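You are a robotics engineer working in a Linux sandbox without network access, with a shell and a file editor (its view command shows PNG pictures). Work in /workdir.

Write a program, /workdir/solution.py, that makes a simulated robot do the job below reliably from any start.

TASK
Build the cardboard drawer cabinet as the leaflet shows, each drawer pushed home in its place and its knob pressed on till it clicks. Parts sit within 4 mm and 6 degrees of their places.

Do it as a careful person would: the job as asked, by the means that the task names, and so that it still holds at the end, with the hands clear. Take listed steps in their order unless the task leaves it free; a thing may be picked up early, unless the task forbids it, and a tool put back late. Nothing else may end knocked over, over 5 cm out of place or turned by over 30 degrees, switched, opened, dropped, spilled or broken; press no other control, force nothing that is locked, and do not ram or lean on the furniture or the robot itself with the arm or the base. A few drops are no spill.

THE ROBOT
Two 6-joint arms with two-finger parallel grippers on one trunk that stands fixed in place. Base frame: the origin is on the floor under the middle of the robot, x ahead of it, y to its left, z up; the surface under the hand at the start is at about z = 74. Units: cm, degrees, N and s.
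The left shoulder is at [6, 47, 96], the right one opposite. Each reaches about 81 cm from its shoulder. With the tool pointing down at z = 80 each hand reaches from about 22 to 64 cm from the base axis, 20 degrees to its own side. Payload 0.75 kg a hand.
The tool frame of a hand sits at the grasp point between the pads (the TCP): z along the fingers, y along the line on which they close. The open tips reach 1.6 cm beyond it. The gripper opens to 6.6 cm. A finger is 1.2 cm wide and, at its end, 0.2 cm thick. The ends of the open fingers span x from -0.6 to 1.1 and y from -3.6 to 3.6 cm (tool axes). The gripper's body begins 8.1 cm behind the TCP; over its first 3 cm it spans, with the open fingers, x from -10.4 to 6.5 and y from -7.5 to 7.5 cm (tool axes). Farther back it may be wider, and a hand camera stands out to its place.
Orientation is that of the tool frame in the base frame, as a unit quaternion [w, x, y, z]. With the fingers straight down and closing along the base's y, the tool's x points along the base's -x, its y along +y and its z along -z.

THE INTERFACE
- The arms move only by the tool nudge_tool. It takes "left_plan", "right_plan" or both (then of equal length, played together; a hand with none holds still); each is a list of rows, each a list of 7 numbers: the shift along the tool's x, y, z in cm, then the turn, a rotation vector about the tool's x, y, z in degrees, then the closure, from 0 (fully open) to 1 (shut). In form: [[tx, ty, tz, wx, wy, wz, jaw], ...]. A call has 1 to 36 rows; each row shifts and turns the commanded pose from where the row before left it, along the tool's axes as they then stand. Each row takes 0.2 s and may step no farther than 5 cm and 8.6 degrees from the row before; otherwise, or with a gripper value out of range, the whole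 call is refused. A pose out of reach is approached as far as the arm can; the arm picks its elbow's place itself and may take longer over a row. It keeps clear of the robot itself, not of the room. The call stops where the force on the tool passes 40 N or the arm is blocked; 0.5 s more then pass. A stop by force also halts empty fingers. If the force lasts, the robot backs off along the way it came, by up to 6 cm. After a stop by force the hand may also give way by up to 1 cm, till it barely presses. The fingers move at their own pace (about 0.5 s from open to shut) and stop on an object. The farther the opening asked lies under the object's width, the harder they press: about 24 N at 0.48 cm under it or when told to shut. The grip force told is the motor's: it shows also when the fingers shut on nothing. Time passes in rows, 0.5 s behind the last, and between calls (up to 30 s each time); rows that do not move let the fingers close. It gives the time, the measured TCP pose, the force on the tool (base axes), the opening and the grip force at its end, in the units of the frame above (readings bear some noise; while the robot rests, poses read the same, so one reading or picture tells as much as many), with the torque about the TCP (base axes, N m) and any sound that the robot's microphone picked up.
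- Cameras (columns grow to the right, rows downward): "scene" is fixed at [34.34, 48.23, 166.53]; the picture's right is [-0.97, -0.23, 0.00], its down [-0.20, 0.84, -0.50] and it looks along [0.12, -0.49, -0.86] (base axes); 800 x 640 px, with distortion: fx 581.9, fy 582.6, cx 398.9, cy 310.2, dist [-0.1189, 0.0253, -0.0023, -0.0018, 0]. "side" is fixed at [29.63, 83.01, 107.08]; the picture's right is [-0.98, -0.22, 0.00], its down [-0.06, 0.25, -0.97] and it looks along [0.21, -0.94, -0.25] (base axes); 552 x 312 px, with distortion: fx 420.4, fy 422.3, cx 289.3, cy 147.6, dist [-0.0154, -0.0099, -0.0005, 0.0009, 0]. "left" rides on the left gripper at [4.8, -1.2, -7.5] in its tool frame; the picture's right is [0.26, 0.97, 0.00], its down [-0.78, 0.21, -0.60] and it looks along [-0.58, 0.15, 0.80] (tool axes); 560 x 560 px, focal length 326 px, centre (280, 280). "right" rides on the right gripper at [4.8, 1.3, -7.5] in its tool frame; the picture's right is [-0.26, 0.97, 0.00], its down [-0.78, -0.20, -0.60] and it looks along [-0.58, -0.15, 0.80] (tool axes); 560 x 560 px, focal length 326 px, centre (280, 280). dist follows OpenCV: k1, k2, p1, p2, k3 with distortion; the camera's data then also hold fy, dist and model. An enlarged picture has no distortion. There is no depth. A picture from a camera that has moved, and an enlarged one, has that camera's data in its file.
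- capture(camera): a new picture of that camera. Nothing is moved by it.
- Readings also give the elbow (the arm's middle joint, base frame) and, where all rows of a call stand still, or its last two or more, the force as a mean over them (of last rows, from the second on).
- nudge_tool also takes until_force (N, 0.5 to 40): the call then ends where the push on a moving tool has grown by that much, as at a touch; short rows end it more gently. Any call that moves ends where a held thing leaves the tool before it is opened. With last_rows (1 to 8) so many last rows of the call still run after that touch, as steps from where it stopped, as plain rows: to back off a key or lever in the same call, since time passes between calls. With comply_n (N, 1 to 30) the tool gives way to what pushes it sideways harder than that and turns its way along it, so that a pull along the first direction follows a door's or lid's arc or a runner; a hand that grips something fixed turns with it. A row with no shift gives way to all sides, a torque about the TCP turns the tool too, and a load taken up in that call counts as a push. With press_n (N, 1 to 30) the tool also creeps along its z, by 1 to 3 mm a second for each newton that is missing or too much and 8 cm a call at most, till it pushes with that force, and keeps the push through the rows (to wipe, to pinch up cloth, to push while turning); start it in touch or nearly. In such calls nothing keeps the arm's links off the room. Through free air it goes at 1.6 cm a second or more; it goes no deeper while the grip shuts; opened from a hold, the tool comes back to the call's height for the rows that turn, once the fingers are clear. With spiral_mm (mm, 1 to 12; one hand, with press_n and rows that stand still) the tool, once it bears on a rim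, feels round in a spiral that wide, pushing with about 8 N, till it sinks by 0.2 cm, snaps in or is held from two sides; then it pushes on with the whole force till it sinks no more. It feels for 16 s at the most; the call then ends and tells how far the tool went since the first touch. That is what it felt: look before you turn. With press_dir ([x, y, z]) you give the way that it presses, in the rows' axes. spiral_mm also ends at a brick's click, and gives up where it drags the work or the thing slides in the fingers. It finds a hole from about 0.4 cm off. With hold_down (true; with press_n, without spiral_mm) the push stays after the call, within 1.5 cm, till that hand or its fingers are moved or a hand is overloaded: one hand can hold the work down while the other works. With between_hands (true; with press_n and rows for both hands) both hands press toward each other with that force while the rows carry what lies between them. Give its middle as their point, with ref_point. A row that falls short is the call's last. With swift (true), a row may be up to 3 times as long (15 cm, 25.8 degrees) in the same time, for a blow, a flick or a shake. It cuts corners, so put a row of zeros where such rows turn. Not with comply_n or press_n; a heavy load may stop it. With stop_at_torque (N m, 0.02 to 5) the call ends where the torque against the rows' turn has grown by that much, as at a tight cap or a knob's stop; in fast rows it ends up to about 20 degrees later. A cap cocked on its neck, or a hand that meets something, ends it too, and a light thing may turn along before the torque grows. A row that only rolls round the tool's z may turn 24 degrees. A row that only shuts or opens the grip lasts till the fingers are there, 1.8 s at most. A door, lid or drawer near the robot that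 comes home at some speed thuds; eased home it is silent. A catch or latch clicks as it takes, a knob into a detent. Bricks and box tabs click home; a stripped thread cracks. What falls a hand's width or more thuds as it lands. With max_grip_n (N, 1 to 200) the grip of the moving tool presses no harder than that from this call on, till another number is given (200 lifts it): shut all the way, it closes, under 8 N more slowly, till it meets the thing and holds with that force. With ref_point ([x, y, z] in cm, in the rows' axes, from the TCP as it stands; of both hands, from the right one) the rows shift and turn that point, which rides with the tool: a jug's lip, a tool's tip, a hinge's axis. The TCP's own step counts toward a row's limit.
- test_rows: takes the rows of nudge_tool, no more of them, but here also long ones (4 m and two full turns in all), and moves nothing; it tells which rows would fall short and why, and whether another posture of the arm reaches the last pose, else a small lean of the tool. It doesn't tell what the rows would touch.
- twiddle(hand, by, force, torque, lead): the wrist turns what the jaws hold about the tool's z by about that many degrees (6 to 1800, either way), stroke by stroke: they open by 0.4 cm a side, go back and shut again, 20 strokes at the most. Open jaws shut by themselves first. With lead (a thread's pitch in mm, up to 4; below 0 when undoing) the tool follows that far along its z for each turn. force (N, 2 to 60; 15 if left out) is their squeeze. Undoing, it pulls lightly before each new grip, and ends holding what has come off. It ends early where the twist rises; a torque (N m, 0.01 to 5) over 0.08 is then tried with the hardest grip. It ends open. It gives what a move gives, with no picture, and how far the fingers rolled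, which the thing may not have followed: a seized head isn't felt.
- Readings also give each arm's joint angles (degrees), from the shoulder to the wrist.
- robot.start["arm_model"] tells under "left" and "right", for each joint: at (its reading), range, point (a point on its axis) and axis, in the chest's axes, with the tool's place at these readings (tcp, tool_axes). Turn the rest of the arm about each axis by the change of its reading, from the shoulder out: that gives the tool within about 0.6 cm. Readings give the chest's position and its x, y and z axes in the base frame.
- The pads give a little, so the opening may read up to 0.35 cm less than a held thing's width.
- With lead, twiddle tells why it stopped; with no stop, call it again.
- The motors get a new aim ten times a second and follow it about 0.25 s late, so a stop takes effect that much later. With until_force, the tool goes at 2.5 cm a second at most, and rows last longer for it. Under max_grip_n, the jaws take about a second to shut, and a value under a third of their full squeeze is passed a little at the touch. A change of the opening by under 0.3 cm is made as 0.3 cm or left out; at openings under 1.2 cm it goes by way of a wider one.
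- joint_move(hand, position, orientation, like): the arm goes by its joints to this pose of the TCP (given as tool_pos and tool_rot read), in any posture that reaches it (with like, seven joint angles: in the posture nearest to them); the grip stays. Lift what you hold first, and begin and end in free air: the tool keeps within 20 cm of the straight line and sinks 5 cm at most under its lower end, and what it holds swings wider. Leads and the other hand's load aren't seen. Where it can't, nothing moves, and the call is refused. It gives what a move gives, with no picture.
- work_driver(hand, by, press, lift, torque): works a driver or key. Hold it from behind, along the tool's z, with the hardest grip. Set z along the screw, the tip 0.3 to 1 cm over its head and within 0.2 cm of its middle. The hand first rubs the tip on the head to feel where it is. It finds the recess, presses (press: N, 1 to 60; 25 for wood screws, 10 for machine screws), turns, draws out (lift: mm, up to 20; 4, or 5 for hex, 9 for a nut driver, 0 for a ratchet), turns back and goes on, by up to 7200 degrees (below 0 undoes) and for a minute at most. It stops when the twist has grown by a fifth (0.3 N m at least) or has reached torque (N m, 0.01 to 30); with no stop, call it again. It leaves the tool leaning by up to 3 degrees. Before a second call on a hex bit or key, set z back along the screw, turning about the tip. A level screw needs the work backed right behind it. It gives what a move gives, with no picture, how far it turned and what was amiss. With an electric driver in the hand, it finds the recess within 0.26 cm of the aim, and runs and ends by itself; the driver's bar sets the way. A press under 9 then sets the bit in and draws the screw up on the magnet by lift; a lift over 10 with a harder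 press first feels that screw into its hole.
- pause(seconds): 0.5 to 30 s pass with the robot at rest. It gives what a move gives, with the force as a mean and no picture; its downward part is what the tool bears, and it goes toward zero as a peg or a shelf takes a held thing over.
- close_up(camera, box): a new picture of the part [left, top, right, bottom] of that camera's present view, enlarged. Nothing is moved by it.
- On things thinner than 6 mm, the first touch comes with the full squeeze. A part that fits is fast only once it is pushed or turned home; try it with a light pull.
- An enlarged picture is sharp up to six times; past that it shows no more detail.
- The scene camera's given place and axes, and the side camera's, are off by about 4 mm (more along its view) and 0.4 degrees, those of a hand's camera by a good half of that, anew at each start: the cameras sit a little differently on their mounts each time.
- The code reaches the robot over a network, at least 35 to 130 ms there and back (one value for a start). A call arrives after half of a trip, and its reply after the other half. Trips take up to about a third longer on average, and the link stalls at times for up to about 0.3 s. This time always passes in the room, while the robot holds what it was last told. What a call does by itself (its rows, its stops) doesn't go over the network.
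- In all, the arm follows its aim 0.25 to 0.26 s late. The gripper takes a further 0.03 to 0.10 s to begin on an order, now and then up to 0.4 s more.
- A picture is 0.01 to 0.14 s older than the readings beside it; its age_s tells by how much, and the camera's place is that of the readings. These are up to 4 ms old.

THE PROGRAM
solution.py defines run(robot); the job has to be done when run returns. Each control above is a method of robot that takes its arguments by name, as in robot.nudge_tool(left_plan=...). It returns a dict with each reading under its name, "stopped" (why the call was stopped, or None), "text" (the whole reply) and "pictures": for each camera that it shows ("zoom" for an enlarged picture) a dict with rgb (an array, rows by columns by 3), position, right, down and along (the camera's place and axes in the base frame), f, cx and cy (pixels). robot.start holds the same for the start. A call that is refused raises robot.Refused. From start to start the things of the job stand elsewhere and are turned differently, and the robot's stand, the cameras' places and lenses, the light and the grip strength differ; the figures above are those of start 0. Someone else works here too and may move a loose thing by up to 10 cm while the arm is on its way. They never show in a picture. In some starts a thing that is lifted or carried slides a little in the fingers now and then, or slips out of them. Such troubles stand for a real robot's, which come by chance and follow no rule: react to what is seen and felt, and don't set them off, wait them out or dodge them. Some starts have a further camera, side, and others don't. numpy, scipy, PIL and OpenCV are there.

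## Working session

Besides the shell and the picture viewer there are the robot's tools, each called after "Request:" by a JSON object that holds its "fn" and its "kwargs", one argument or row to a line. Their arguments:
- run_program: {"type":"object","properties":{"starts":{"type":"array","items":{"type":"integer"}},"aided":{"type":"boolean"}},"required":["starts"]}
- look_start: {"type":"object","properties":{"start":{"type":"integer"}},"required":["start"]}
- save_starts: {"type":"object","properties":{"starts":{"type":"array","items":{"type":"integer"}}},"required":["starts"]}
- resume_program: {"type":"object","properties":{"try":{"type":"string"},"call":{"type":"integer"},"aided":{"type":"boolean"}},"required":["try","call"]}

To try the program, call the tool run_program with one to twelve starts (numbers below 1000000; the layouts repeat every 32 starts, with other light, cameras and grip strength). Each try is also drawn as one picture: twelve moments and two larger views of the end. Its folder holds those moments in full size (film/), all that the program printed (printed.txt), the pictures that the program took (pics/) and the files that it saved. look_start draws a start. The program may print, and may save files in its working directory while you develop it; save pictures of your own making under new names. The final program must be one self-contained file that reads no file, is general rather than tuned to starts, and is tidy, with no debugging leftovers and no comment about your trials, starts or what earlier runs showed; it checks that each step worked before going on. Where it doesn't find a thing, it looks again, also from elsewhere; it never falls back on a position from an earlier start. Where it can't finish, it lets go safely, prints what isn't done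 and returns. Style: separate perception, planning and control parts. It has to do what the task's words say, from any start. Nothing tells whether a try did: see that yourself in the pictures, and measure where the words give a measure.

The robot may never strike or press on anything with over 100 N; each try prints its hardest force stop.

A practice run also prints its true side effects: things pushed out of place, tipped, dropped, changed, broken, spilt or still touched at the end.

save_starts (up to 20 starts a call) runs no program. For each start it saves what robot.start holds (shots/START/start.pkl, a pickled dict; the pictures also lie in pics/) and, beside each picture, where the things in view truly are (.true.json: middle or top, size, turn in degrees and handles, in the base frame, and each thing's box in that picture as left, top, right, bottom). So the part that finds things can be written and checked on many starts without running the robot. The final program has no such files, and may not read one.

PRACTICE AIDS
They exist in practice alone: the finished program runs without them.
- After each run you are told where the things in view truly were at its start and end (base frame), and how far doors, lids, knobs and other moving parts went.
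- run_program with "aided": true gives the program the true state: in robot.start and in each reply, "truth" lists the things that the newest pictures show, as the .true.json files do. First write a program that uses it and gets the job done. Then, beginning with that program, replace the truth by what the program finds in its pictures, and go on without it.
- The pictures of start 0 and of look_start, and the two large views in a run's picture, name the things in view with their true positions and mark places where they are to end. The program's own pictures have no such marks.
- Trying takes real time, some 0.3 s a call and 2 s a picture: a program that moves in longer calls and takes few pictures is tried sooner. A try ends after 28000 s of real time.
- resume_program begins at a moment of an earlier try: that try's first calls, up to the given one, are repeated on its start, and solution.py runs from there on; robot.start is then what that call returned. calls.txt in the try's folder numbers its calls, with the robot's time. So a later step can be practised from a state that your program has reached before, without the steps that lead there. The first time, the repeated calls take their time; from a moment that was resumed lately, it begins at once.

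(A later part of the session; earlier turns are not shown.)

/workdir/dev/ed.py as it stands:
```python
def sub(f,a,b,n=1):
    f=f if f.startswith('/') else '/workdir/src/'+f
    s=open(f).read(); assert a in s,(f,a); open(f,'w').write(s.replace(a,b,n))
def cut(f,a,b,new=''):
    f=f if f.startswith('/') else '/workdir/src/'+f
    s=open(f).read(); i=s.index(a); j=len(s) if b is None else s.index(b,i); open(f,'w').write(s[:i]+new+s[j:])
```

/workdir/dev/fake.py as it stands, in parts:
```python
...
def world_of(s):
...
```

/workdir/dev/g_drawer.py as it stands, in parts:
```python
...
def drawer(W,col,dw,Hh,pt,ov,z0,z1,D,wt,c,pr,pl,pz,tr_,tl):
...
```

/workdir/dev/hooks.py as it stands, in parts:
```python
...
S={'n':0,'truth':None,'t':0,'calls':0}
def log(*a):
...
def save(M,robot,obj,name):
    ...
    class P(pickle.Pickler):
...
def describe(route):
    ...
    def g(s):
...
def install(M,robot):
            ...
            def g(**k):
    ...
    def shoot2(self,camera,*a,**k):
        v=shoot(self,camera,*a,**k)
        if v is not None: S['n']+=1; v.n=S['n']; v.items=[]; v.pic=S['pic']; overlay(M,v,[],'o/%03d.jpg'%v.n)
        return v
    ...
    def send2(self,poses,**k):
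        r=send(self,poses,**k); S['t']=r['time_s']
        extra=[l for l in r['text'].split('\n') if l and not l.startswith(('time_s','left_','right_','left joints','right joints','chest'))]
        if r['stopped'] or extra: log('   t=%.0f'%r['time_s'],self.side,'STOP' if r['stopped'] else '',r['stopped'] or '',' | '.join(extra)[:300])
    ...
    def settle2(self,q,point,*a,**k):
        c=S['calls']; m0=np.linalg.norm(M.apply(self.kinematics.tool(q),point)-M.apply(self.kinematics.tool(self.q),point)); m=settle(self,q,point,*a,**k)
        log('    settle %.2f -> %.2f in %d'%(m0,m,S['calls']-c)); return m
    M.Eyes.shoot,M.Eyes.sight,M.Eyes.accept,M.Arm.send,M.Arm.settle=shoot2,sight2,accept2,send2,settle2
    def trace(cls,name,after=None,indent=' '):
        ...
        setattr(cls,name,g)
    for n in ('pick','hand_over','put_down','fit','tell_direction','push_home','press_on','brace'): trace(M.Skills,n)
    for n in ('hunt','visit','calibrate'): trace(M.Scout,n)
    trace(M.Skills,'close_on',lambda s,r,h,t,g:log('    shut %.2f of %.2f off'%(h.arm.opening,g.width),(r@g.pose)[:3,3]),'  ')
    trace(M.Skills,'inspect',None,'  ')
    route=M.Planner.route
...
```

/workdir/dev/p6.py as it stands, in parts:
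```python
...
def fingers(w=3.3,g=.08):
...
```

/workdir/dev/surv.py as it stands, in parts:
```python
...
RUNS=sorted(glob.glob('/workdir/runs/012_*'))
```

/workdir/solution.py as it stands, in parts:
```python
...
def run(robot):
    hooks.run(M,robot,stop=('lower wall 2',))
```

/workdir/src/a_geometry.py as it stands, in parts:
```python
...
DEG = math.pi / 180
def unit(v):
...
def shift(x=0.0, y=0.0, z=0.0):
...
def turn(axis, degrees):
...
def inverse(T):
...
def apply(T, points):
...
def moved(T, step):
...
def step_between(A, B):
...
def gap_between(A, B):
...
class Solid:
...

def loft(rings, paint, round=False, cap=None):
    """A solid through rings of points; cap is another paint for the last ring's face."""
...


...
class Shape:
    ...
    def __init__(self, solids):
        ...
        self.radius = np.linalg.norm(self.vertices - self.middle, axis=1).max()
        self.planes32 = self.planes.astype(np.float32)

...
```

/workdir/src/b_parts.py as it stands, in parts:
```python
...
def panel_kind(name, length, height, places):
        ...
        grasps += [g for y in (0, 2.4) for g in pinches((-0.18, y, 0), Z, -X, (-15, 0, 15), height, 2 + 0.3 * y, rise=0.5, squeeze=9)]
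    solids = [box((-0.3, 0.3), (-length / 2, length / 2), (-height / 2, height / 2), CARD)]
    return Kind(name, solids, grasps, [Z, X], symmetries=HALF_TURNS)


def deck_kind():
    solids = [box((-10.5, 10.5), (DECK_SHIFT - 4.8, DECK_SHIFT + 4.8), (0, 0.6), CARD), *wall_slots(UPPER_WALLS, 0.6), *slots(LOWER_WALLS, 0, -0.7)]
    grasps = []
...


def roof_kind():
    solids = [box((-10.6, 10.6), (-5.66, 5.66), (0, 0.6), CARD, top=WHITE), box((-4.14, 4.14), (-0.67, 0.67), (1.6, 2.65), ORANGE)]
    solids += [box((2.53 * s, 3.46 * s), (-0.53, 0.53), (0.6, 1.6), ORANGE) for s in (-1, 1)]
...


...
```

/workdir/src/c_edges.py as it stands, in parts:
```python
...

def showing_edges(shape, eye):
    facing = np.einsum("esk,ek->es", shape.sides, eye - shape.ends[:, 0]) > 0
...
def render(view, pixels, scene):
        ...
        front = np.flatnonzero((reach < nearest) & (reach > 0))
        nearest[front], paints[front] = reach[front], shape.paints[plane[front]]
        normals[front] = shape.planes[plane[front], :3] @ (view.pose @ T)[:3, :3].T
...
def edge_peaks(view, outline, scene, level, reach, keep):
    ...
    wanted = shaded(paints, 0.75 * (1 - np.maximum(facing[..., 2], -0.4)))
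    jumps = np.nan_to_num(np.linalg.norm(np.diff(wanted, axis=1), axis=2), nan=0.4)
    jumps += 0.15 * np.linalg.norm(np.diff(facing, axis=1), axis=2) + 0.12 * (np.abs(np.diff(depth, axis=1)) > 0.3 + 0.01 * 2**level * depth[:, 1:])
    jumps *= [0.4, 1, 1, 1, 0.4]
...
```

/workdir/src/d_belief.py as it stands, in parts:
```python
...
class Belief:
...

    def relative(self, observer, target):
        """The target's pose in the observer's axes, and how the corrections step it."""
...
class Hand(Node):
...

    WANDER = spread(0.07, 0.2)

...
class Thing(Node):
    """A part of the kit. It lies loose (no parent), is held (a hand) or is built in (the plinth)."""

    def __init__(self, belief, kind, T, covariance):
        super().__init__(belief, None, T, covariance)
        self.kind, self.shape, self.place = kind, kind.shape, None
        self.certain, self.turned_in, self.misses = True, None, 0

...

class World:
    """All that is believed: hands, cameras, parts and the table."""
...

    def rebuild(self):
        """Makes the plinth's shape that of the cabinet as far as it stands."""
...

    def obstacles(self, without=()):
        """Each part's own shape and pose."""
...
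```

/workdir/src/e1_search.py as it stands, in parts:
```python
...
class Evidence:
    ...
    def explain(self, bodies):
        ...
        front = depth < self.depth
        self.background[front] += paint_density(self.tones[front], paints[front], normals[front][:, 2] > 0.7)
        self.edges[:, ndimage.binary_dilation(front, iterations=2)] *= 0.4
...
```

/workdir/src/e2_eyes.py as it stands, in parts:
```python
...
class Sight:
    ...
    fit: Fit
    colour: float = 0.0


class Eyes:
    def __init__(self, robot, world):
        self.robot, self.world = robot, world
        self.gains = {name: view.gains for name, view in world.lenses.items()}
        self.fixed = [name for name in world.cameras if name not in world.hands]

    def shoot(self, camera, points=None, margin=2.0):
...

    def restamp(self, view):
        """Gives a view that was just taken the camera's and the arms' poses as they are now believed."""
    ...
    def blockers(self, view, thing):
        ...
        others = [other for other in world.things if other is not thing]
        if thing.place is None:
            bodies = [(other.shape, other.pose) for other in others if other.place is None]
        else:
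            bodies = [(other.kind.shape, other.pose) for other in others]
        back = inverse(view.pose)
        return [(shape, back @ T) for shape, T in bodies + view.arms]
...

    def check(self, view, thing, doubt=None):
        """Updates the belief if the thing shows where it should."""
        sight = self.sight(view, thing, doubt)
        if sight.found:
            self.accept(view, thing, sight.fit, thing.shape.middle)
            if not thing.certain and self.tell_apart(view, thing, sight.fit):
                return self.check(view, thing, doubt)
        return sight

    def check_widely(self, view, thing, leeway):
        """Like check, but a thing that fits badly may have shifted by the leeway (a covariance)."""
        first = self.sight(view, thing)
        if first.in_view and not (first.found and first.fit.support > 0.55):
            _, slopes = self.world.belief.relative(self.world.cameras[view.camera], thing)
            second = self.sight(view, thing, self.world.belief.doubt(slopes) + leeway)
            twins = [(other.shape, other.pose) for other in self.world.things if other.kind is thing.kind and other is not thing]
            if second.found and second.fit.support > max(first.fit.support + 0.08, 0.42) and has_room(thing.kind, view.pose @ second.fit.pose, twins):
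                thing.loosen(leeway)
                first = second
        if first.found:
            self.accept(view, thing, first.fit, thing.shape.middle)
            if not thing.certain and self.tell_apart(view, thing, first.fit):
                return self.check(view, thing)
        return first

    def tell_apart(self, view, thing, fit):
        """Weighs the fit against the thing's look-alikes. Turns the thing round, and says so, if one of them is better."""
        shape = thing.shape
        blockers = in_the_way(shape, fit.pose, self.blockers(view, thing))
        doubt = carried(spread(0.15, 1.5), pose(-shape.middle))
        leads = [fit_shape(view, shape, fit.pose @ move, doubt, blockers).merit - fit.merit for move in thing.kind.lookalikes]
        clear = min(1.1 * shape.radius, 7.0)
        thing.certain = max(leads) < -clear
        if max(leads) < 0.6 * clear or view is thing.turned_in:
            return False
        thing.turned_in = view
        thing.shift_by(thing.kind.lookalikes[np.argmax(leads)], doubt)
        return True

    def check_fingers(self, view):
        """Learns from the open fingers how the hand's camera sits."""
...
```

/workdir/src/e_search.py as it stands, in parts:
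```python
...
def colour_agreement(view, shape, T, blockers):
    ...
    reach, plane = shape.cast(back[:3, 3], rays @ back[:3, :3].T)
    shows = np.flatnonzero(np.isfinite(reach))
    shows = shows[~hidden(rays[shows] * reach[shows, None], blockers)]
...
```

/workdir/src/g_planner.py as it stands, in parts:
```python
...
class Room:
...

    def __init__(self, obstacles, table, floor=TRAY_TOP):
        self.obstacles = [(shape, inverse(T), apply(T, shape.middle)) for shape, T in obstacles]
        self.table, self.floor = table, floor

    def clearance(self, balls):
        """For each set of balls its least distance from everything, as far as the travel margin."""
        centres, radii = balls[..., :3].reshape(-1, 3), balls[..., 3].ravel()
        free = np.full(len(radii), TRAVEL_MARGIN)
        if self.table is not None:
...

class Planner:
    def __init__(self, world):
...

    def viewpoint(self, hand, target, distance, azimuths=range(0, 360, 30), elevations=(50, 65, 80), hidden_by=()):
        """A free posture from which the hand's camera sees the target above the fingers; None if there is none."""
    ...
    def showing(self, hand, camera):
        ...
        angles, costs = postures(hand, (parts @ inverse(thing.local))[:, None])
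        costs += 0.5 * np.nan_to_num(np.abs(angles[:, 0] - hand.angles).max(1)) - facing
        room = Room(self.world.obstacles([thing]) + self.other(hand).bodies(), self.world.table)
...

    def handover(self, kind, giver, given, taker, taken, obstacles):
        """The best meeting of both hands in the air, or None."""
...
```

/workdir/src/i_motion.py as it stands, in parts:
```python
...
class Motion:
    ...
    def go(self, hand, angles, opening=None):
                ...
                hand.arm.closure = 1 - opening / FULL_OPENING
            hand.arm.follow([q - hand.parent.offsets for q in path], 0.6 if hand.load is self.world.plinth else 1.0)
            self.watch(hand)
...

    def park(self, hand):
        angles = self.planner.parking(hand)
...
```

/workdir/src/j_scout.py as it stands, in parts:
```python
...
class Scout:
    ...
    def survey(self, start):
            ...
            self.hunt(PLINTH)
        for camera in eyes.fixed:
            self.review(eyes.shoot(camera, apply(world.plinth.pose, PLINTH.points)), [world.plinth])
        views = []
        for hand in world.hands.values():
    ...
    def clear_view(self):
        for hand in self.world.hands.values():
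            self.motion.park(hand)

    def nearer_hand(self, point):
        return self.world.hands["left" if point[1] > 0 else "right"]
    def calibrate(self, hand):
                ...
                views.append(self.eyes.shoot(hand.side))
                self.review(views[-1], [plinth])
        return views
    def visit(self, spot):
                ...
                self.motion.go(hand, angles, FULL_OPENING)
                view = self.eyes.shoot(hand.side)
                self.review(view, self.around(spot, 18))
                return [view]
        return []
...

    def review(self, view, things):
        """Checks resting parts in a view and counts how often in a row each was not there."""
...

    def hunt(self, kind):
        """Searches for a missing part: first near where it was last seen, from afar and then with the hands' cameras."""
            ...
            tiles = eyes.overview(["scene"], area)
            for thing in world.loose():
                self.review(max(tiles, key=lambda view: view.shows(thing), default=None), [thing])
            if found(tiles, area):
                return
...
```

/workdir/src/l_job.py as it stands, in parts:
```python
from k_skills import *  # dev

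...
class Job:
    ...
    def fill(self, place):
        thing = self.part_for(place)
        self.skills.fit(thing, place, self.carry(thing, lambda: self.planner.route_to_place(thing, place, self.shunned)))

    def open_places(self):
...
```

View /workdir/v/m.png

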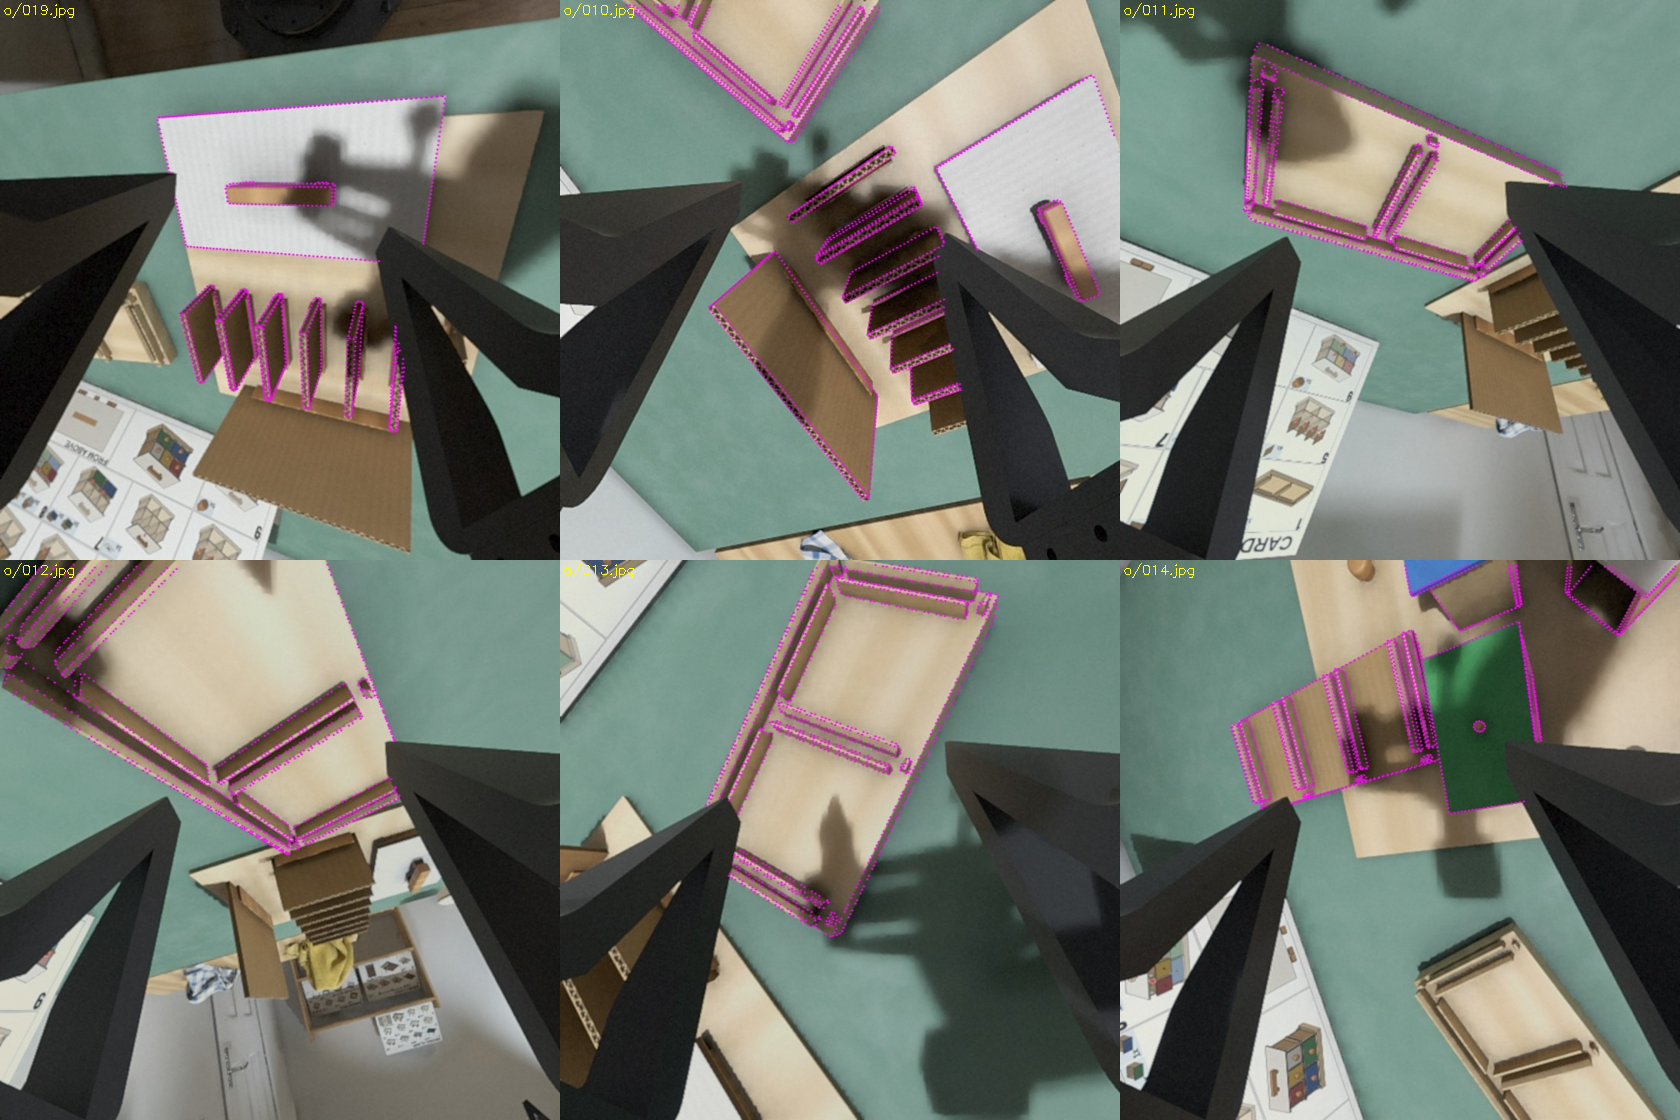

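```bash
cd /workdir/dev; ls ../runs/013_start5/pics | sed -n 9,14p | tr '\n' ' '; sed -n 3,5p ../runs/013_start5/calls.txt; python - <<'EOF'
from ed import *
# ---- fluted edges
sub('a_geometry.py','''def loft(''','''FLUTES = (128, 100, 66)


def fluted(board, axis):
    """Marks a board's two faces across the axis as cut edges, whose pattern has no one colour."""
    across = [np.ptp(board.vertices[face, axis]) == 0 for face in board.faces]
    return replace(board, paints=[FLUTES if cut else paint for cut, paint in zip(across, board.paints)])


def loft(''')
sub('a_geometry.py','''        self.planes32 = ''','''        self.plain = np.any(self.paints != FLUTES, axis=1)
        self.planes32 = ''')
sub('b_parts.py','solids = [box((-0.3, 0.3), (-length / 2, length / 2), (-height / 2, height / 2), CARD)]','solids = [fluted(box((-0.3, 0.3), (-length / 2, length / 2), (-height / 2, height / 2), CARD), 2)]')
sub('b_parts.py','[box((-10.5, 10.5), (DECK_SHIFT - 4.8, DECK_SHIFT + 4.8), (0, 0.6), CARD), ','[fluted(box((-10.5, 10.5), (DECK_SHIFT - 4.8, DECK_SHIFT + 4.8), (0, 0.6), CARD), 1), ')
sub('b_parts.py','[box((-10.6, 10.6), (-5.66, 5.66), (0, 0.6), CARD, top=WHITE), ','[fluted(box((-10.6, 10.6), (-5.66, 5.66), (0, 0.6), CARD, top=WHITE), 1), ')
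sub('c_edges.py','nearest[front], paints[front] = reach[front], shape.paints[plane[front]]','nearest[front], paints[front] = reach[front], np.where(shape.plain[:, None], shape.paints, np.nan)[plane[front]]')
sub('c_edges.py','''    jumps = np.nan_to_num(np.linalg.norm(np.diff(wanted, axis=1), axis=2), nan=0.4)
''','''    jumps = np.nan_to_num(np.linalg.norm(np.diff(wanted, axis=1), axis=2)) + 0.4 * np.diff(np.isnan(wanted[..., 0]), axis=1)
''')
sub('e_search.py','shows = np.flatnonzero(np.isfinite(reach))','shows = np.flatnonzero(np.isfinite(reach) & shape.plain[plane])')
sub('e1_search.py','self.background[front] += paint_density(self.tones[front], paints[front], normals[front][:, 2] > 0.7)','self.background[front] += np.nan_to_num(paint_density(self.tones[front], paints[front], normals[front][:, 2] > 0.7))')
# ---- belief
sub('d_belief.py','WANDER = spread(0.07, 0.2)','WANDER = spread(0.13, 0.3)')
sub('d_belief.py','''    def relative(self''','''    def save(self):
        return self.covariance.copy(), [dict(vars(member)) for member in self.members]

    def restore(self, saved):
        self.covariance = saved[0].copy()
        for member, values in zip(self.members, saved[1]):
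            vars(member).update(values)

    def relative(self''')
sub('d_belief.py','self.kind, self.shape, self.place = kind, kind.shape, None','self.kind, self.shape, self.place, self.firm = kind, kind.shape, None, False')
sub('d_belief.py','self.certain, self.turned_in, self.misses = True, None, 0','self.certain, self.misses = True, 0')
sub('d_belief.py','''is held (a hand) or is built in (the plinth)."""''','''is held (a hand) or is built in (the plinth).
    A firm part is measured as a piece of the plinth's shape."""''')
cut('d_belief.py','    def rebuild(self)','    def obstacles','''    def part_at(self, name):
        return next((thing for thing in self.built() if thing.place.name == name), None)

    def rebuild(self):
        """Makes the plinth's shape that of the cabinet as far as it stands firm."""
        self.plinth.shape = Shape(PLINTH.shape.solids + [solid.placed(thing.local) for thing in self.things if thing.firm for solid in thing.shape.solids])

    def jostle(self):
        """Allows for the cabinet having been touched: it may have slid, and its parts may have moved within their play."""
        self.plinth.loosen(resting_doubt(PLINTH, self.plinth.pose, 0.1, 0.5, 0, 0))
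        for thing in self.built():
            if not thing.firm:
                thing.reset(self.plinth, thing.local, play_of(thing))

''')
sub('d_belief.py','''class World:''','''def play_of(thing):
    """The covariance for a part in its place: the back can lean in its slot, and a drawer can slide."""
    if thing.kind is BACK:
        return carried(spread((0.05, 0.02, 0.01), (2.5, 0.03, 0.1)), shift(0, -BACK_LINE, -LOWER_FLOOR) @ thing.local)
    return carried(spread((0.1, 0.25, 0.02), (0.1, 0.1, 1.0)), pose(-thing.shape.middle))


class World:''')
# ---- eyes
sub('e2_eyes.py','''        if thing.place is None:
            bodies = [(other.shape, other.pose) for other in others if other.place is None]
        else:
            bodies = [(other.kind.shape, other.pose) for other in others]
''','''        bodies = [(other.shape, other.pose) for other in others if not other.firm]
''')
sub('e2_eyes.py','''    colour: float = 0.0
''','''    colour: float = 0.0
    surprise: float = 0.0


def agreement(sights):
    """From 0 to 1, how well a thing fits in all those pictures that it is in."""
    sights = [sight for sight in sights if sight.in_view]
    return sum(s.fit.count * s.fit.support * min(0.5 + s.colour, 1) for s in sights) / max(sum(s.fit.count for s in sights), 1)
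''')
cut('e2_eyes.py','    def check(self','    def check_fingers','''    def check(self, view, thing, doubt=None):
        """Updates the belief if the thing shows where it should."""
        sight = self.sight(view, thing, doubt)
        if sight.found:
            sight.surprise = self.accept(view, thing, sight.fit, thing.shape.middle)
        return sight

    def measure(self, views, thing, leeway):
        """Updates the belief from views of one moment. If the thing fits much better elsewhere within the leeway (a covariance),
        it is taken to have moved there. Returns whether it was found, or None if it is not in view."""
        belief, before = self.world.belief, self.world.belief.save()
        sights = {view: sight for view in views if view.shows(thing) > 0.1 and (sight := self.check(view, thing)).in_view}
        if not sights:
            return None
        if any(sight.fit.support < 0.45 or sight.surprise > 30 or not sight.found for sight in sights.values()):
            bar, best = max(agreement(sights.values()) + 0.1, 0.42), belief.save()
            for first in sorted(sights, key=lambda view: sights[view].fit.support - 0.001 * sights[view].fit.count)[:2]:
                belief.restore(before)
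                thing.loosen(leeway)
                again = {view: self.check(view, thing) for view in sorted(sights, key=lambda view: view is not first)}
                again[first] = self.sight(first, thing) if len(again) > 1 else again[first]
                twins = [(other.shape, other.pose) for other in self.world.things if other.kind is thing.kind and other is not thing]
                if agreement(again.values()) > bar and has_room(thing.kind, thing.pose, twins):
                    bar, best, sights = agreement(again.values()), belief.save(), again
            belief.restore(best)
        found = [view for view, sight in sights.items() if sight.found]
        if found and not thing.certain:
            self.tell_apart(found, thing, [sights[view].fit for view in found])
        return bool(found) and agreement(sights.values()) > GOOD_SUPPORT - 0.03

    def tell_apart(self, views, thing, fits):
        """Weighs the fits against the thing's look-alikes, and turns the thing round if one of them is better."""
        shape, leads = thing.shape, 0.0
        doubt = carried(spread(0.15, 1.5), pose(-shape.middle))
        for view, fit in zip(views, fits):
            blockers = in_the_way(shape, fit.pose, self.blockers(self.restamp(view), thing))
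            leads += np.array([fit_shape(view, shape, fit.pose @ move, doubt, blockers).merit - fit.merit for move in thing.kind.lookalikes])
        clear = min(1.1 * shape.radius, 7.0)
        thing.certain = abs(max(leads)) > clear
        if max(leads) > 0.6 * clear:
            thing.shift_by(thing.kind.lookalikes[np.argmax(leads)], doubt)
            for view in views:
                self.check(view, thing)

''')
sub('e2_eyes.py','''    def restamp(self''','''    def shots(self, cameras, things):
        """New views of the things from those of the cameras that have them in sight."""
        points = np.concatenate([apply(thing.pose, thing.shape.vertices) for thing in things])
        return list(filter(None, [self.shoot(camera, points) for camera in cameras]))

    def restamp(self''')
# ---- planner
cut('g_planner.py','    def viewpoint(self','    def showing','''    def easiest(self, hand, angles, costs, room, opening):
        """The least costly of the postures that is free, or None."""
        load = () if hand.load is None else apply(hand.load.local, hand.load.kind.points)
        costs = costs + 0.3 * np.nan_to_num(np.abs(angles - hand.angles).max(1))
        for i in np.argsort(costs)[: min(np.isfinite(costs).sum(), 300)]:
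            if room.clearance(arm_balls(hand, angles[i], opening, load))[0] > TRAVEL_MARGIN - 0.1:
                return angles[i]
        return None

    def facing(self, hand, target, eyes):
        """Postures and their strain, eye by eye, in which the hand's camera sees the target above the fingers."""
        cameras = [frame(eye, target - eye, -Z + 0.01 * X) @ turn(Z, roll) @ turn(X, -17) for eye in eyes for roll in range(0, 360, 20)]
        angles, costs = postures(hand, (np.array(cameras) @ inverse(self.world.mounts[hand.side]))[:, None])
        return angles[:, 0], costs.reshape(len(eyes), -1)

    def viewpoint(self, hand, target, distance, azimuths=range(0, 360, 30), elevations=(50, 65, 80)):
        angles, costs = self.facing(hand, target, eyes_round(target, distance, azimuths, elevations))
        return self.easiest(hand, angles, costs.ravel(), Room(self.world.obstacles(), self.world.table), FULL_OPENING)

    def watching(self, hand, stroke, thing, T):
        """A free posture from which the hand sees much of a part at T while the other hand makes its stroke; None if there is none."""
        working = [stroke.hand.arm.kinematics.bodies(q, stroke.grasp.opening) for q in stroke.angles]
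        obstacles, target = self.world.obstacles([thing]), apply(T, thing.shape.middle)
        camera = self.world.cameras[hand.side].pose
        eyes = np.vstack([eyes_round(target, 17 + 0.9 * thing.shape.radius, range(0, 360, 20), (18, 32, 48)), camera[:3, 3]])
        angles, costs = self.facing(hand, target, eyes)
        ahead = apply(inverse(camera @ turn(X, 17)), target)
        angles[-1], costs[-1] = hand.angles, np.inf
        if unit(ahead)[2] > math.cos(16 * DEG) and ahead[2] < 36:
            costs[-1, -1] = -0.3
        shown = np.array([np.isfinite(row).any() and share_shown(thing.shape, T, eye, obstacles + working[-2]) for eye, row in zip(eyes, costs)], float)
        costs += np.where(shown > 0, -5 * np.sqrt(shown / max(shown.max(), 1e-9)), np.inf)[:, None]
        room = Room(obstacles + [body for bodies in working for body in bodies] + [(thing.shape, shift(z=6) @ T)], self.world.table, margin=1.0)
        return self.easiest(hand, angles, costs.ravel(), room, FULL_OPENING)

''')
cut('g_planner.py','''        costs += 0.5 * np.nan_to_num(np.abs(angles[:, 0] - hand.angles).max(1)) - facing''','    def handover','''        for i in np.flatnonzero(np.isfinite(costs)):
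            links = hand.arm.kinematics.bodies(angles[i, 0], hand.arm.opening)[1:3]
            costs[i] += 4 * hidden(apply(parts[i], thing.shape.vertices[:8]) - eye, [(shape, shift(*-eye) @ T) for shape, T in links]).mean() - facing[i]
        return self.easiest(hand, angles[:, 0], costs, Room(self.world.obstacles([thing]), self.world.table), hand.arm.opening)

''')
sub('g_planner.py','''class Planner:''','''def eyes_round(target, distance, azimuths, elevations):
    return np.array([target + distance * (direction(a) * math.cos(e * DEG) + Z * math.sin(e * DEG)) for a in azimuths for e in elevations])


def share_shown(shape, T, eye, bodies):
    """How much of the shape shows from the eye past the bodies, as a share of the square round it."""
    middle = apply(T, shape.middle)
    sight = frame(middle, middle - eye, -Z + 0.01 * X)
    rays = apply(sight, np.mgrid[-1:1:16j, -1:1:16j, 0:0:1j].reshape(3, -1).T * shape.radius) - eye
    reach = shape.cast(apply(inverse(T), eye), rays @ T[:3, :3])[0]
    hits = rays[np.isfinite(reach)] * reach[np.isfinite(reach), None]
    return np.sum(~hidden(hits, [(body, shift(*-eye) @ at) for body, at in bodies])) / len(rays)


class Planner:''')
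sub('g_planner.py','''    def __init__(self, obstacles, table, floor=TRAY_TOP):
''','''    def __init__(self, obstacles, table, floor=TRAY_TOP, margin=0.0):
''')
sub('g_planner.py','self.table, self.floor = table, floor','self.table, self.floor, self.margin = table, floor, margin')
sub('g_planner.py','balls[..., 3].ravel()\n','balls[..., 3].ravel() + self.margin\n')
# ---- motion
sub('i_motion.py','''    def park(self''','''    def make_room(self, stroke, load=()):
        """Parks the other hand if it is near the stroke's way."""
        other = self.planner.other(stroke.hand)
        if other.load is None and Room(other.bodies(), None).clearance(arm_balls(stroke.hand, stroke.angles, stroke.grasp.opening, load)).min() < 1.9:
            self.park(other)

    def park(self''')
sub('i_motion.py','0.6 if hand.load is self.world.plinth else 1.0','0.6 if hand.load is not None and hand.load.kind is PLINTH else 1.0')
# ---- scout
cut('j_scout.py','    def review(self','    def hunt','''    def review(self, views, things):
        """Measures resting parts and counts how often in a row each was not there."""
        for thing in things:
            found = self.eyes.measure(views, thing, shifting_leeway(thing))
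            thing.misses = 0 if found else thing.misses + (found is not None)

''')
sub('j_scout.py','''        for camera in eyes.fixed:
            self.review(eyes.shoot(camera, apply(world.plinth.pose, PLINTH.points)), [world.plinth])
''','''        self.review(eyes.shots(eyes.fixed, [world.plinth]), [world.plinth])
''')
sub('j_scout.py','self.review(views[-1], [plinth])','self.review(views[-1:], [plinth])')
sub('j_scout.py','''                view = self.eyes.shoot(hand.side)
                self.review(view, self.around(spot, 18))
                return [view]''','''                views = [self.eyes.shoot(hand.side)]
                self.review(views, self.around(spot, 18))
                return views''')
sub('j_scout.py','''            for thing in world.loose():
                self.review(max(tiles, key=lambda view: view.shows(thing), default=None), [thing])
''','''            self.review(tiles, world.loose())
''')
sub('l_job.py','''            for hand in self.world.hands.values():
                if hand.load is None and hand is not strokes[0].hand:
                    self.motion.park(hand)
''','')
EOF
cat > ../src/k_skills.py <<'EOF'
from j_scout import *  # dev

# =============================================================================
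# Control, part 4: picking, handing over and putting down, by sight
# =============================================================================


class Handling:
    def __init__(self, world, eyes, planner, motion, scout):
        self.world, self.eyes, self.planner, self.motion, self.scout = world, eyes, planner, motion, scout

    def measure_load(self, hand, views):
        return self.eyes.measure(views, hand.load, grip_doubt(hand.load, 0.5, 9, 2))

    def study_load(self, hand, cameras=()):
        """Measures how the part now lies in the fingers, and makes sure that it is there."""
        thing = hand.load
        thing.loosen(grip_doubt(thing, 0.08, 1.0, 0.4))
        for group in ([hand.side, *cameras], [hand.side, *self.eyes.fixed]):
            if self.measure_load(hand, self.eyes.shots(group, [thing])):
                return
        if hand.slack < 0.1:
            self.world.forget(thing)
        raise Setback(f"the {thing.kind.name} is not to be seen in the {hand.side} hand")

    def close_on(self, hand, thing, grasp):
        """Shuts the fingers on the part, which is the hand's load from then on."""
        self.motion.grip(hand, 0.0, max_grip_n=grasp.squeeze)
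        met = hand.arm.opening
        if not grasp.width - 0.3 < met < grasp.width + 0.3:
            self.motion.grip(hand, max(grasp.opening, min(met + 0.8, FULL_OPENING)))
            self.back_off(hand)
            raise Setback(f"the {hand.side} hand shut to {met:.1f} cm on the {thing.kind.name}")
        off = step_between(hand.pose, thing.pose @ grasp.pose)
        thing.reset(hand, moved(np.eye(4), off * [1, 0, 1, 0, 1, 0]) @ inverse(grasp.pose), np.zeros((6, 6)))
        thing.loosen(grip_doubt(thing, 0.15, 1.2))
        hand.load, hand.grasp, hand.slack = thing, grasp, max(met - 0.9, 0.4 * met)
        hand.arm.friction.upset()

    def let_go(self, hand):
        hand.load = None
        self.motion.grip(hand, hand.grasp.opening)
        hand.arm.friction.upset()

    def back_off(self, hand, distance=HOVER):
        self.motion.glide(hand, hand.pose @ shift(z=-distance), free=False)

    def pick(self, thing, stroke):
        hand, grasp, world = stroke.hand, stroke.grasp, self.world
        self.motion.make_room(stroke, apply(inverse(grasp.pose), thing.kind.points))
        self.motion.go(hand, stroke.angles[0], grasp.opening)
        for distance, within in ((2.5, 0.15), (0.0, 0.12)):
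            neighbours = [other for other in self.scout.around(thing.middle, 8) if other is not thing]
            self.scout.review([self.eyes.shoot(hand.side)], [thing, *neighbours[:3]])
            if thing.misses:
                raise Setback(f"the {thing.kind.name} is not where it was")
            shifted, turned = gap_between(stroke.part @ grasp.pose, thing.pose @ grasp.pose)
            stroke = next(picks(hand, thing.kind, thing.pose, world.obstacles([thing]), world.table, [grasp]), None)
            if stroke is None or shifted > 1.5 or turned > 15:
                raise Setback(f"the {thing.kind.name} lies otherwise than it seemed")
            self.motion.reach(hand, thing.pose @ grasp.pose @ shift(z=-distance), within=within)
        self.close_on(hand, thing, grasp)
        self.motion.glide(hand, lifted(hand.pose, (0, 0, stroke.lift + 0.5 * (thing is world.plinth))), pace=0.25)
        self.study_load(hand)

    def tell_direction(self, hand):
        """Shows a part that may be the wrong way round to the scene camera."""
        self.motion.park(self.planner.other(hand))
        angles = self.planner.showing(hand, "scene")
        if angles is not None:
            self.motion.go(hand, angles)
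            self.study_load(hand, ["scene"])

    def hand_over(self, thing, giving, taking):
        giver, taker, grasp = giving.hand, taking.hand, taking.grasp
        self.motion.go(giver, giving.angles[1])
        self.study_load(giver, ["scene"])
        waiting = taker.arm.kinematics.nearest(thing.pose @ grasp.pose @ shift(z=-HOVER - 1), taking.angles[0])
        if not np.isfinite(strain(taker, waiting)):
            raise Setback(f"the {thing.kind.name} has moved in the fingers")
        self.motion.go(taker, waiting, grasp.opening)
        for distance, within in ((3.0, 0.15), (0.0, 0.1)):
            if not self.measure_load(giver, [self.eyes.shoot(taker.side)]):
                raise Setback(f"the {taker.side} hand does not see the {thing.kind.name}")
            self.motion.reach(taker, thing.pose @ grasp.pose @ shift(z=-distance), within=within)
        self.close_on(taker, thing, grasp)
        self.let_go(giver)
        self.back_off(giver, HOVER + 1)
        self.study_load(taker, [giver.side])
        self.motion.park(giver)

    def put_down(self, thing, stroke):
        hand = stroke.hand
        self.motion.make_room(stroke, apply(thing.local, thing.kind.points))
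        self.motion.go(hand, stroke.angles[2])
        self.study_load(hand, self.eyes.fixed)
        T = stroke.part @ inverse(thing.local)
        self.motion.reach(hand, lifted(T, (0, 0, 1.2)), within=0.2)
        self.motion.glide(hand, lifted(T, (0, 0, -0.25)), pace=0.1, free=False)
        self.let_go(hand)
        thing.reset(None, stroke.part, resting_doubt(thing.kind, stroke.part, 0.4, 2.5, 0.02, 0.1))
        self.back_off(hand)
        self.scout.review(self.eyes.shots([hand.side, "scene"], [thing]), [thing])
EOF
cat > ../src/k2_fitting.py <<'EOF'
from k_skills import *  # dev

# =============================================================================
# Control, part 5: fitting the parts into the cabinet
# =============================================================================

SHIFT_TOLERANCE, TURN_TOLERANCE = 0.33, 4.5


class Skills(Handling):
    def look_at_work(self, thing, cameras):
        """New views of a part and the cabinet, with the cabinet measured in them."""
        plinth, back = self.world.plinth, self.world.part_at("back")
        views = self.eyes.shots(cameras, [thing, plinth])
        self.scout.review(views, [plinth])
        if plinth.misses:
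            raise Setback("the cabinet is not where it was")
        if back is not None and not back.firm:
            self.eyes.measure(views, back, play_of(back))
        return views

    def compare(self, hand, cameras, slide=0.04, swing=0.5):
        """Measures the held part and the cabinet in the same pictures."""
        hand.load.loosen(grip_doubt(hand.load, slide, swing, 0.4 * swing))
        if not self.measure_load(hand, self.look_at_work(hand.load, cameras)):
            self.study_load(hand)

    def post_watcher(self, thing, stroke):
        """Brings the other hand to where it sees the stroke's end; returns the near cameras."""
        watcher = self.planner.other(stroke.hand)
        angles = self.planner.watching(watcher, stroke, thing, self.world.plinth.pose @ pose(stroke.entry[2]) @ stroke.part)
        if angles is None:
            self.motion.park(watcher)
            return [stroke.hand.side]
        if np.abs(angles - watcher.angles).max() > DEG:
            self.motion.go(watcher, angles, FULL_OPENING)
        return [watcher.side, stroke.hand.side]

    def line_up(self, thing, place, stroke):
        """Brings the part before its place; returns the stroke for the way that it really lies in the fingers, and the near cameras."""
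        hand, world = stroke.hand, self.world
        for _ in range(3):
            near = self.post_watcher(thing, stroke)
            self.motion.go(hand, stroke.angles[0])
            self.compare(hand, near + self.eyes.fixed, 0.1, 1.2)
            held = replace(hand.grasp, pose=inverse(thing.local))
            strokes = list(itertools.islice(fittings(hand, place, world.plinth.pose, world.obstacles([thing]), world.table, [held]), 4))
            if not strokes:
                break
            stroke = min(strokes, key=lambda stroke: stroke.cost + 3 * np.abs(stroke.angles[0] - hand.angles).max())
            distance, angle = gap_between(hand.pose, hand.arm.kinematics.tool(stroke.angles[0]))
            if distance < 2.5 and angle < 12:
                return stroke, near
        raise Setback(f"the {thing.kind.name} does not go in as it is held")

    def last_leg(self, place, entry):
        """The points from the gate to the release. The roof first catches the back's top edge and then sets it upright."""
        gate, release = np.array(entry[2:])
        if place.kind is not ROOF:
            return [gate, release]
        back = self.world.part_at("back")
        corners = apply(back.local, back.shape.vertices)
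        lean = corners[corners[:, 2] > UPPER_FLOOR, 1].mean() - BACK_LINE
        return [gate + lean * Y, (0, lean, 0.25), (0, 0, 0.2), release]

    def fit(self, thing, place, stroke):
        stroke, near = self.line_up(thing, place, stroke)
        hand, plinth = stroke.hand, self.world.plinth
        look, gate, release = np.array(stroke.entry[1:])
        way = np.rint(unit(release - gate))
        ahead = apply(stroke.part, thing.kind.points) @ way
        front = thing.kind.points[ahead > ahead.max() - 0.5].mean(0)

        def target(point):
            return plinth.pose @ pose(point) @ stroke.part @ inverse(thing.local)

        for _ in range(3):
            self.motion.glide(hand, target(look), target((look + self.last_leg(place, stroke.entry)[0]) / 2))
            for _ in range(3):
                self.compare(hand, near)
                T, point = target(self.last_leg(place, stroke.entry)[0]), apply(thing.local, front)
                astray = np.linalg.norm(np.cross(apply(T, point) - apply(hand.pose, point), plinth.pose[:3, :3] @ way))
                self.motion.reach(hand, T, point)
                if astray < 0.3:
                    break
            *between, end = self.last_leg(place, stroke.entry)[1:]
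            self.motion.glide(hand, *map(target, between), target(end + 0.12 * way * (way[2] < 0)), pace=0.12, free=False)
            self.world.jostle()
            self.compare(hand, near + ["scene"], 0.12, 2.0)
            points = apply(inverse(plinth.pose) @ thing.pose, thing.kind.points) - apply(pose(release) @ stroke.part, thing.kind.points)
            if np.abs(points @ way).max() < (0.45 if way[2] < 0 else 1.5):
                break
            self.motion.glide(hand, lifted(hand.pose, plinth.pose[:3, :3] @ (gate - release)), pace=0.15, free=False)
        else:
            raise Setback(f"the {thing.kind.name} does not go in")
        thing.detach(plinth, np.zeros((6, 6)))
        self.let_go(hand)
        self.back_off(hand)
        self.inspect(thing, place, stroke.part, near)

    def inspect(self, thing, place, T, near):
        """Measures a part that was let go in the cabinet. It counts as built if it lies at T, or is a drawer on its way there."""
        world, middle = self.world, pose(thing.shape.middle)
        world.jostle()
        is_drawer = thing.kind in DRAWERS.values()
        believed = (thing.local @ middle - T @ middle)[:3, 3]
        thing.reset(world.plinth, shift(y=believed[1]) @ T, carried(spread(0.12, 1.5), inverse(middle)))
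        leeway = carried(spread(0.6, 7), inverse(middle))
        found = self.eyes.measure(self.look_at_work(thing, near + self.eyes.fixed), thing, leeway)
        off = (thing.local @ middle - T @ middle)[:3, 3]
        allowed = SHIFT_TOLERANCE + np.array([0, 0.3 * (thing.kind is BACK) + 5.0 * is_drawer, 0])
        if not found or np.linalg.norm(off / allowed) > 1 or gap_between(T, thing.local)[1] > TURN_TOLERANCE + 2 * (thing.kind is BACK):
            thing.detach(None, leeway / 9)
            thing.place, thing.misses = None, 0 if found else 1
            raise Setback(f"the {place.name} does not sit in its place")
        thing.place, thing.firm = place, not is_drawer and thing.kind is not BACK
        if thing.firm:
            thing.reset(world.plinth, shift(y=off[1] * (thing.kind is not WALL)) @ T, np.zeros((6, 6)))
        if thing.kind is ROOF:
            world.part_at("back").firm = True
        world.rebuild()

    def shortfall(self, drawer):
        return (drawer.place.pose - drawer.local)[1, 3]

    def push_home(self, drawer):
        """Pushes a drawer's front, with a fingertip on either side of its peg."""
        world, place, short = self.world, drawer.place, self.shortfall(drawer)
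        pushing = replace(place, entries=[[(0, -short - 3.5, 1.0), (0, -short - 2, 0), (0, -short - 1, 0), (0, 0, 0)]])
        options = [next(fittings(hand, pushing, world.plinth.pose, world.obstacles([drawer]), world.table, PUSHES), None) for hand in world.hands.values()]
        stroke = min(filter(None, options), key=lambda stroke: stroke.cost + np.abs(stroke.angles[0] - stroke.hand.angles).max(), default=None)
        if stroke is None:
            raise Setback(f"no hand can push the {place.name} home")
        hand = stroke.hand
        near = self.post_watcher(drawer, stroke)
        self.motion.go(hand, stroke.angles[0], stroke.grasp.opening)
        for point in pushing.entries[0][1:3]:
            self.eyes.measure(self.look_at_work(drawer, near), drawer, play_of(drawer))
            self.motion.reach(hand, world.plinth.pose @ pose(point) @ place.pose @ stroke.grasp.pose, within=0.1)
        self.motion.glide(hand, world.plinth.pose @ place.pose @ stroke.grasp.pose, pace=0.12, free=False)
        drawer.local = shift(y=short) @ drawer.local
        self.back_off(hand)
        self.inspect(drawer, place, place.pose, near)
EOF
python - <<'EOF'
from ed import *
sub('l_job.py','from k_skills','from k2_fitting')
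sub('l_job.py','''        thing = self.part_for(place)
        self.skills.fit(thing, place, self.carry(thing, lambda: self.planner.route_to_place(thing, place, self.shunned)))
''','''        thing = self.world.part_at(place.name)
        if thing is None:
            thing = self.part_for(place)
            self.skills.fit(thing, place, self.carry(thing, lambda: self.planner.route_to_place(thing, place, self.shunned)))
        if thing.kind in DRAWERS.values():
            for _ in range(3):
                if self.skills.shortfall(thing) > 0.2:
                    self.skills.push_home(thing)
''')
H='/workdir/dev/hooks.py'
sub(H,"for n in ('pick','hand_over','put_down','fit','tell_direction','push_home','press_on','brace'): trace(M.Skills,n)","for n in ('pick','hand_over','put_down','fit','tell_direction','push_home','press_on','brace'): trace(M.Skills,n)\n    trace(M.Skills,'post_watcher',lambda s,r,*a:log('    watcher',r,s.world.cameras[r[0]].pose[:3,3].round()),'  ')")
sub(H,"(r@g.pose)[:3,3]","(t.local@g.pose)[:3,3]")
sub(H,"trace(M.Skills,'inspect',None,'  ')","""trace(M.Skills,'inspect',lambda s,r,t,*a:log('    built at',t.local[:3,3]),'  ')
    measure=M.Eyes.measure
    def measure2(self,views,thing,leeway):
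        S['m']=S.get('m',0)+1
        if views: save(M,robot,(self,views,thing,leeway),'m/%03d_%s_%d.pkl'%(views[0].n,thing.kind.name.replace(' ','_'),S['m']))
        return measure(self,views,thing,leeway)
    M.Eyes.measure=measure2; os.makedirs('m',exist_ok=True)""")
sub(H,"v.items=[]; v.pic=S['pic'];","v.items=[]; v.pic=S['pic']; v.call=S['calls'];")
sub(H,"""        c=S['calls']; m0=""","""        S['q']=q; c=S['calls']; m0=""")
sub(H,"log('    settle %.2f -> %.2f in %d'%(m0,m,S['calls']-c)); return m","S['q']=None; log('    settle %.2f -> %.2f in %d'%(m0,m,S['calls']-c)); return m")
sub(H,"""        r=send(self,poses,**k); S['t']=r['time_s']
""","""        q0=self.q; r=send(self,poses,**k); S['t']=r['time_s']
        if S.get('q') is not None: print(S['calls'],self.side,'err0',(q0-S['q'])/M.DEG,'err',(self.q-S['q'])/M.DEG,'cmd',(self.command-S['q'])/M.DEG,'sense',self.sense.round(),file=open('settle.txt','a'))
""")
sub('/workdir/solution.py',"'lower wall 2'","'blue knob'")
EOF
cat > t3.py <<'EOF'
from surv import *
from l_job import *
import hooks
w,st=world_of(5); views,truth,_=load(RUNS[6]); w.table=Table(); w.table.take(views); P=Planner(w)
w.plinth.local=flat_pose(50,-5,74,270)
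for y in (-24,-30,-36,-42,-48): w.add(KNOB,shift(30,y,74.6),spread(.1,1))
for pl in LEAFLET:
    th=[x for x in w.things if x.kind is pl.kind and x.loose][-1]
    t=time.time(); r=P.route_to_place(th,pl); t1=time.time()
    s=r[-1].strokes[0]; o=P.other(s.hand); T=w.plinth.pose@pose(s.entry[2])@s.part; q=P.watching(o,s,th,T)
    eye=None if q is None else (o.arm.kinematics.tool(q)@w.mounts[o.side])[:3,3]
    print(pl.name,describe(r),'%.1fs %.1fs'%(t1-t,time.time()-t1),None if q is None else (eye-apply(T,th.shape.middle)).round())
    if q is not None: o.arm.q=q
    if pl.kind is ROOF:
        h=r[0].strokes[0].hand; h.load=th; th.reset(h,inverse(r[0].strokes[0].grasp.pose),spread(.1,1)); t=time.time(); print('show',P.showing(h,'scene')/DEG,time.time()-t); h.load=None
    th.reset(w.plinth,pl.pose,spread(.1,1)); th.place=pl
EOF
OMP_NUM_THREADS=1 python t3.py
```

```text
004_zoom.json 004_zoom.png 005_zoom.json 005_zoom.png 006_zoom.json 006_zoom.png 3 6.6 s close_up
4 6.7 s close_up
5 6.8 s close_up
back pick l w0.60 tilt44 c2.0 | fit l w0.60 tilt44 c2.2 0.2s 0.1s [-26.   0.   8.]
lower wall 1 pick l w0.60 tilt15 c0.1 | fit l w0.60 tilt15 c0.2 0.4s 0.2s [-10. -18.   7.]
lower wall 2 pick l w0.60 tilt45 c1.5 | fit l w0.60 tilt44 c1.8 0.3s 0.2s [  3. -18.  12.]
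lower wall 3 pick l w0.60 tilt14 c0.1 | hand over l w0.60 tilt90 c0.4F,r w0.60 tilt90 c0.4[44. -6. 93.] | fit r w0.60 tilt14 c0.1 0.6s 0.3s None
deck pick r w1.49 tilt0 c0.0 | fit r w1.49 tilt0 c0.4 0.2s 0.1s [-9. 16. 20.]
upper wall 1 pick l w0.60 tilt14 c0.1 | fit l w0.60 tilt14 c0.1 0.3s 0.1s [  4. -20.   7.]
upper wall 2 pick l w0.60 tilt30 c0.9 | fit l w0.60 tilt29 c0.9 0.4s 0.1s [  4. -20.   7.]
upper wall 3 pick l w0.60 tilt59 c2.2F | fit l w0.60 tilt59 c3.1 0.3s 0.1s [  4. -20.   7.]
upper wall 4 pick l w0.60 tilt15 c0.1 | hand over l w0.60 tilt75 c0.3F,r w0.60 tilt74 c0.3[36. -6. 93.] | fit r w0.60 tilt14 c0.1 0.4s 0.3s [-17.   6.  12.]
roof pick l w1.34 tilt40 c0.6 | fit l w1.34 tilt40 c1.2 0.1s 0.1s [ -3. -18.  21.]
show [-61.68  55.7   68.19  -0.46 -83.89   0.6 ] 0.020081520080566406
blue drawer pick r w0.48 tilt29 c1.7 | fit r w0.48 tilt59 c1.8 0.6s 0.2s [ 4. 21.  7.]
green drawer pick r w0.48 tilt29 c1.9 | fit r w0.48 tilt60 c1.9 0.6s 0.1s [ 4. 31.  7.]
red drawer pick r w0.48 tilt19 c1.1 | fit r w0.48 tilt70 c1.7 1.0s 0.2s [ 4. 21.  7.]
yellow drawer pick r w5.50 tilt10 c0.2 | fit r w5.50 tilt80 c2.7 1.1s 0.1s [ 7. 13. 16.]
white drawer pick r w0.48 tilt10 c1.2 | fit r w0.48 tilt80 c1.6F 1.0s 0.1s [ 7. 19. 16.]
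blue knob pick r w1.72 tilt30 c0.3 | fit r w1.72 tilt64 c0.9F 0.4s 0.4s None
green knob pick r w1.72 tilt29 c0.3 | fit r w1.72 tilt64 c0.8F 0.4s 0.3s None
red knob pick r w1.72 tilt14 c0.1 | fit r w1.72 tilt77 c0.6F 0.6s 0.2s [-3. 17.  6.]
yellow knob pick r w1.72 tilt14 c0.1 | fit r w1.72 tilt77 c0.6F 0.7s 0.2s [-3. 23.  6.]
white knob pick r w1.72 tilt14 c0.1 | fit r w1.72 tilt77 c0.5F 0.6s 0.1s [-3. 30.  6.]
```

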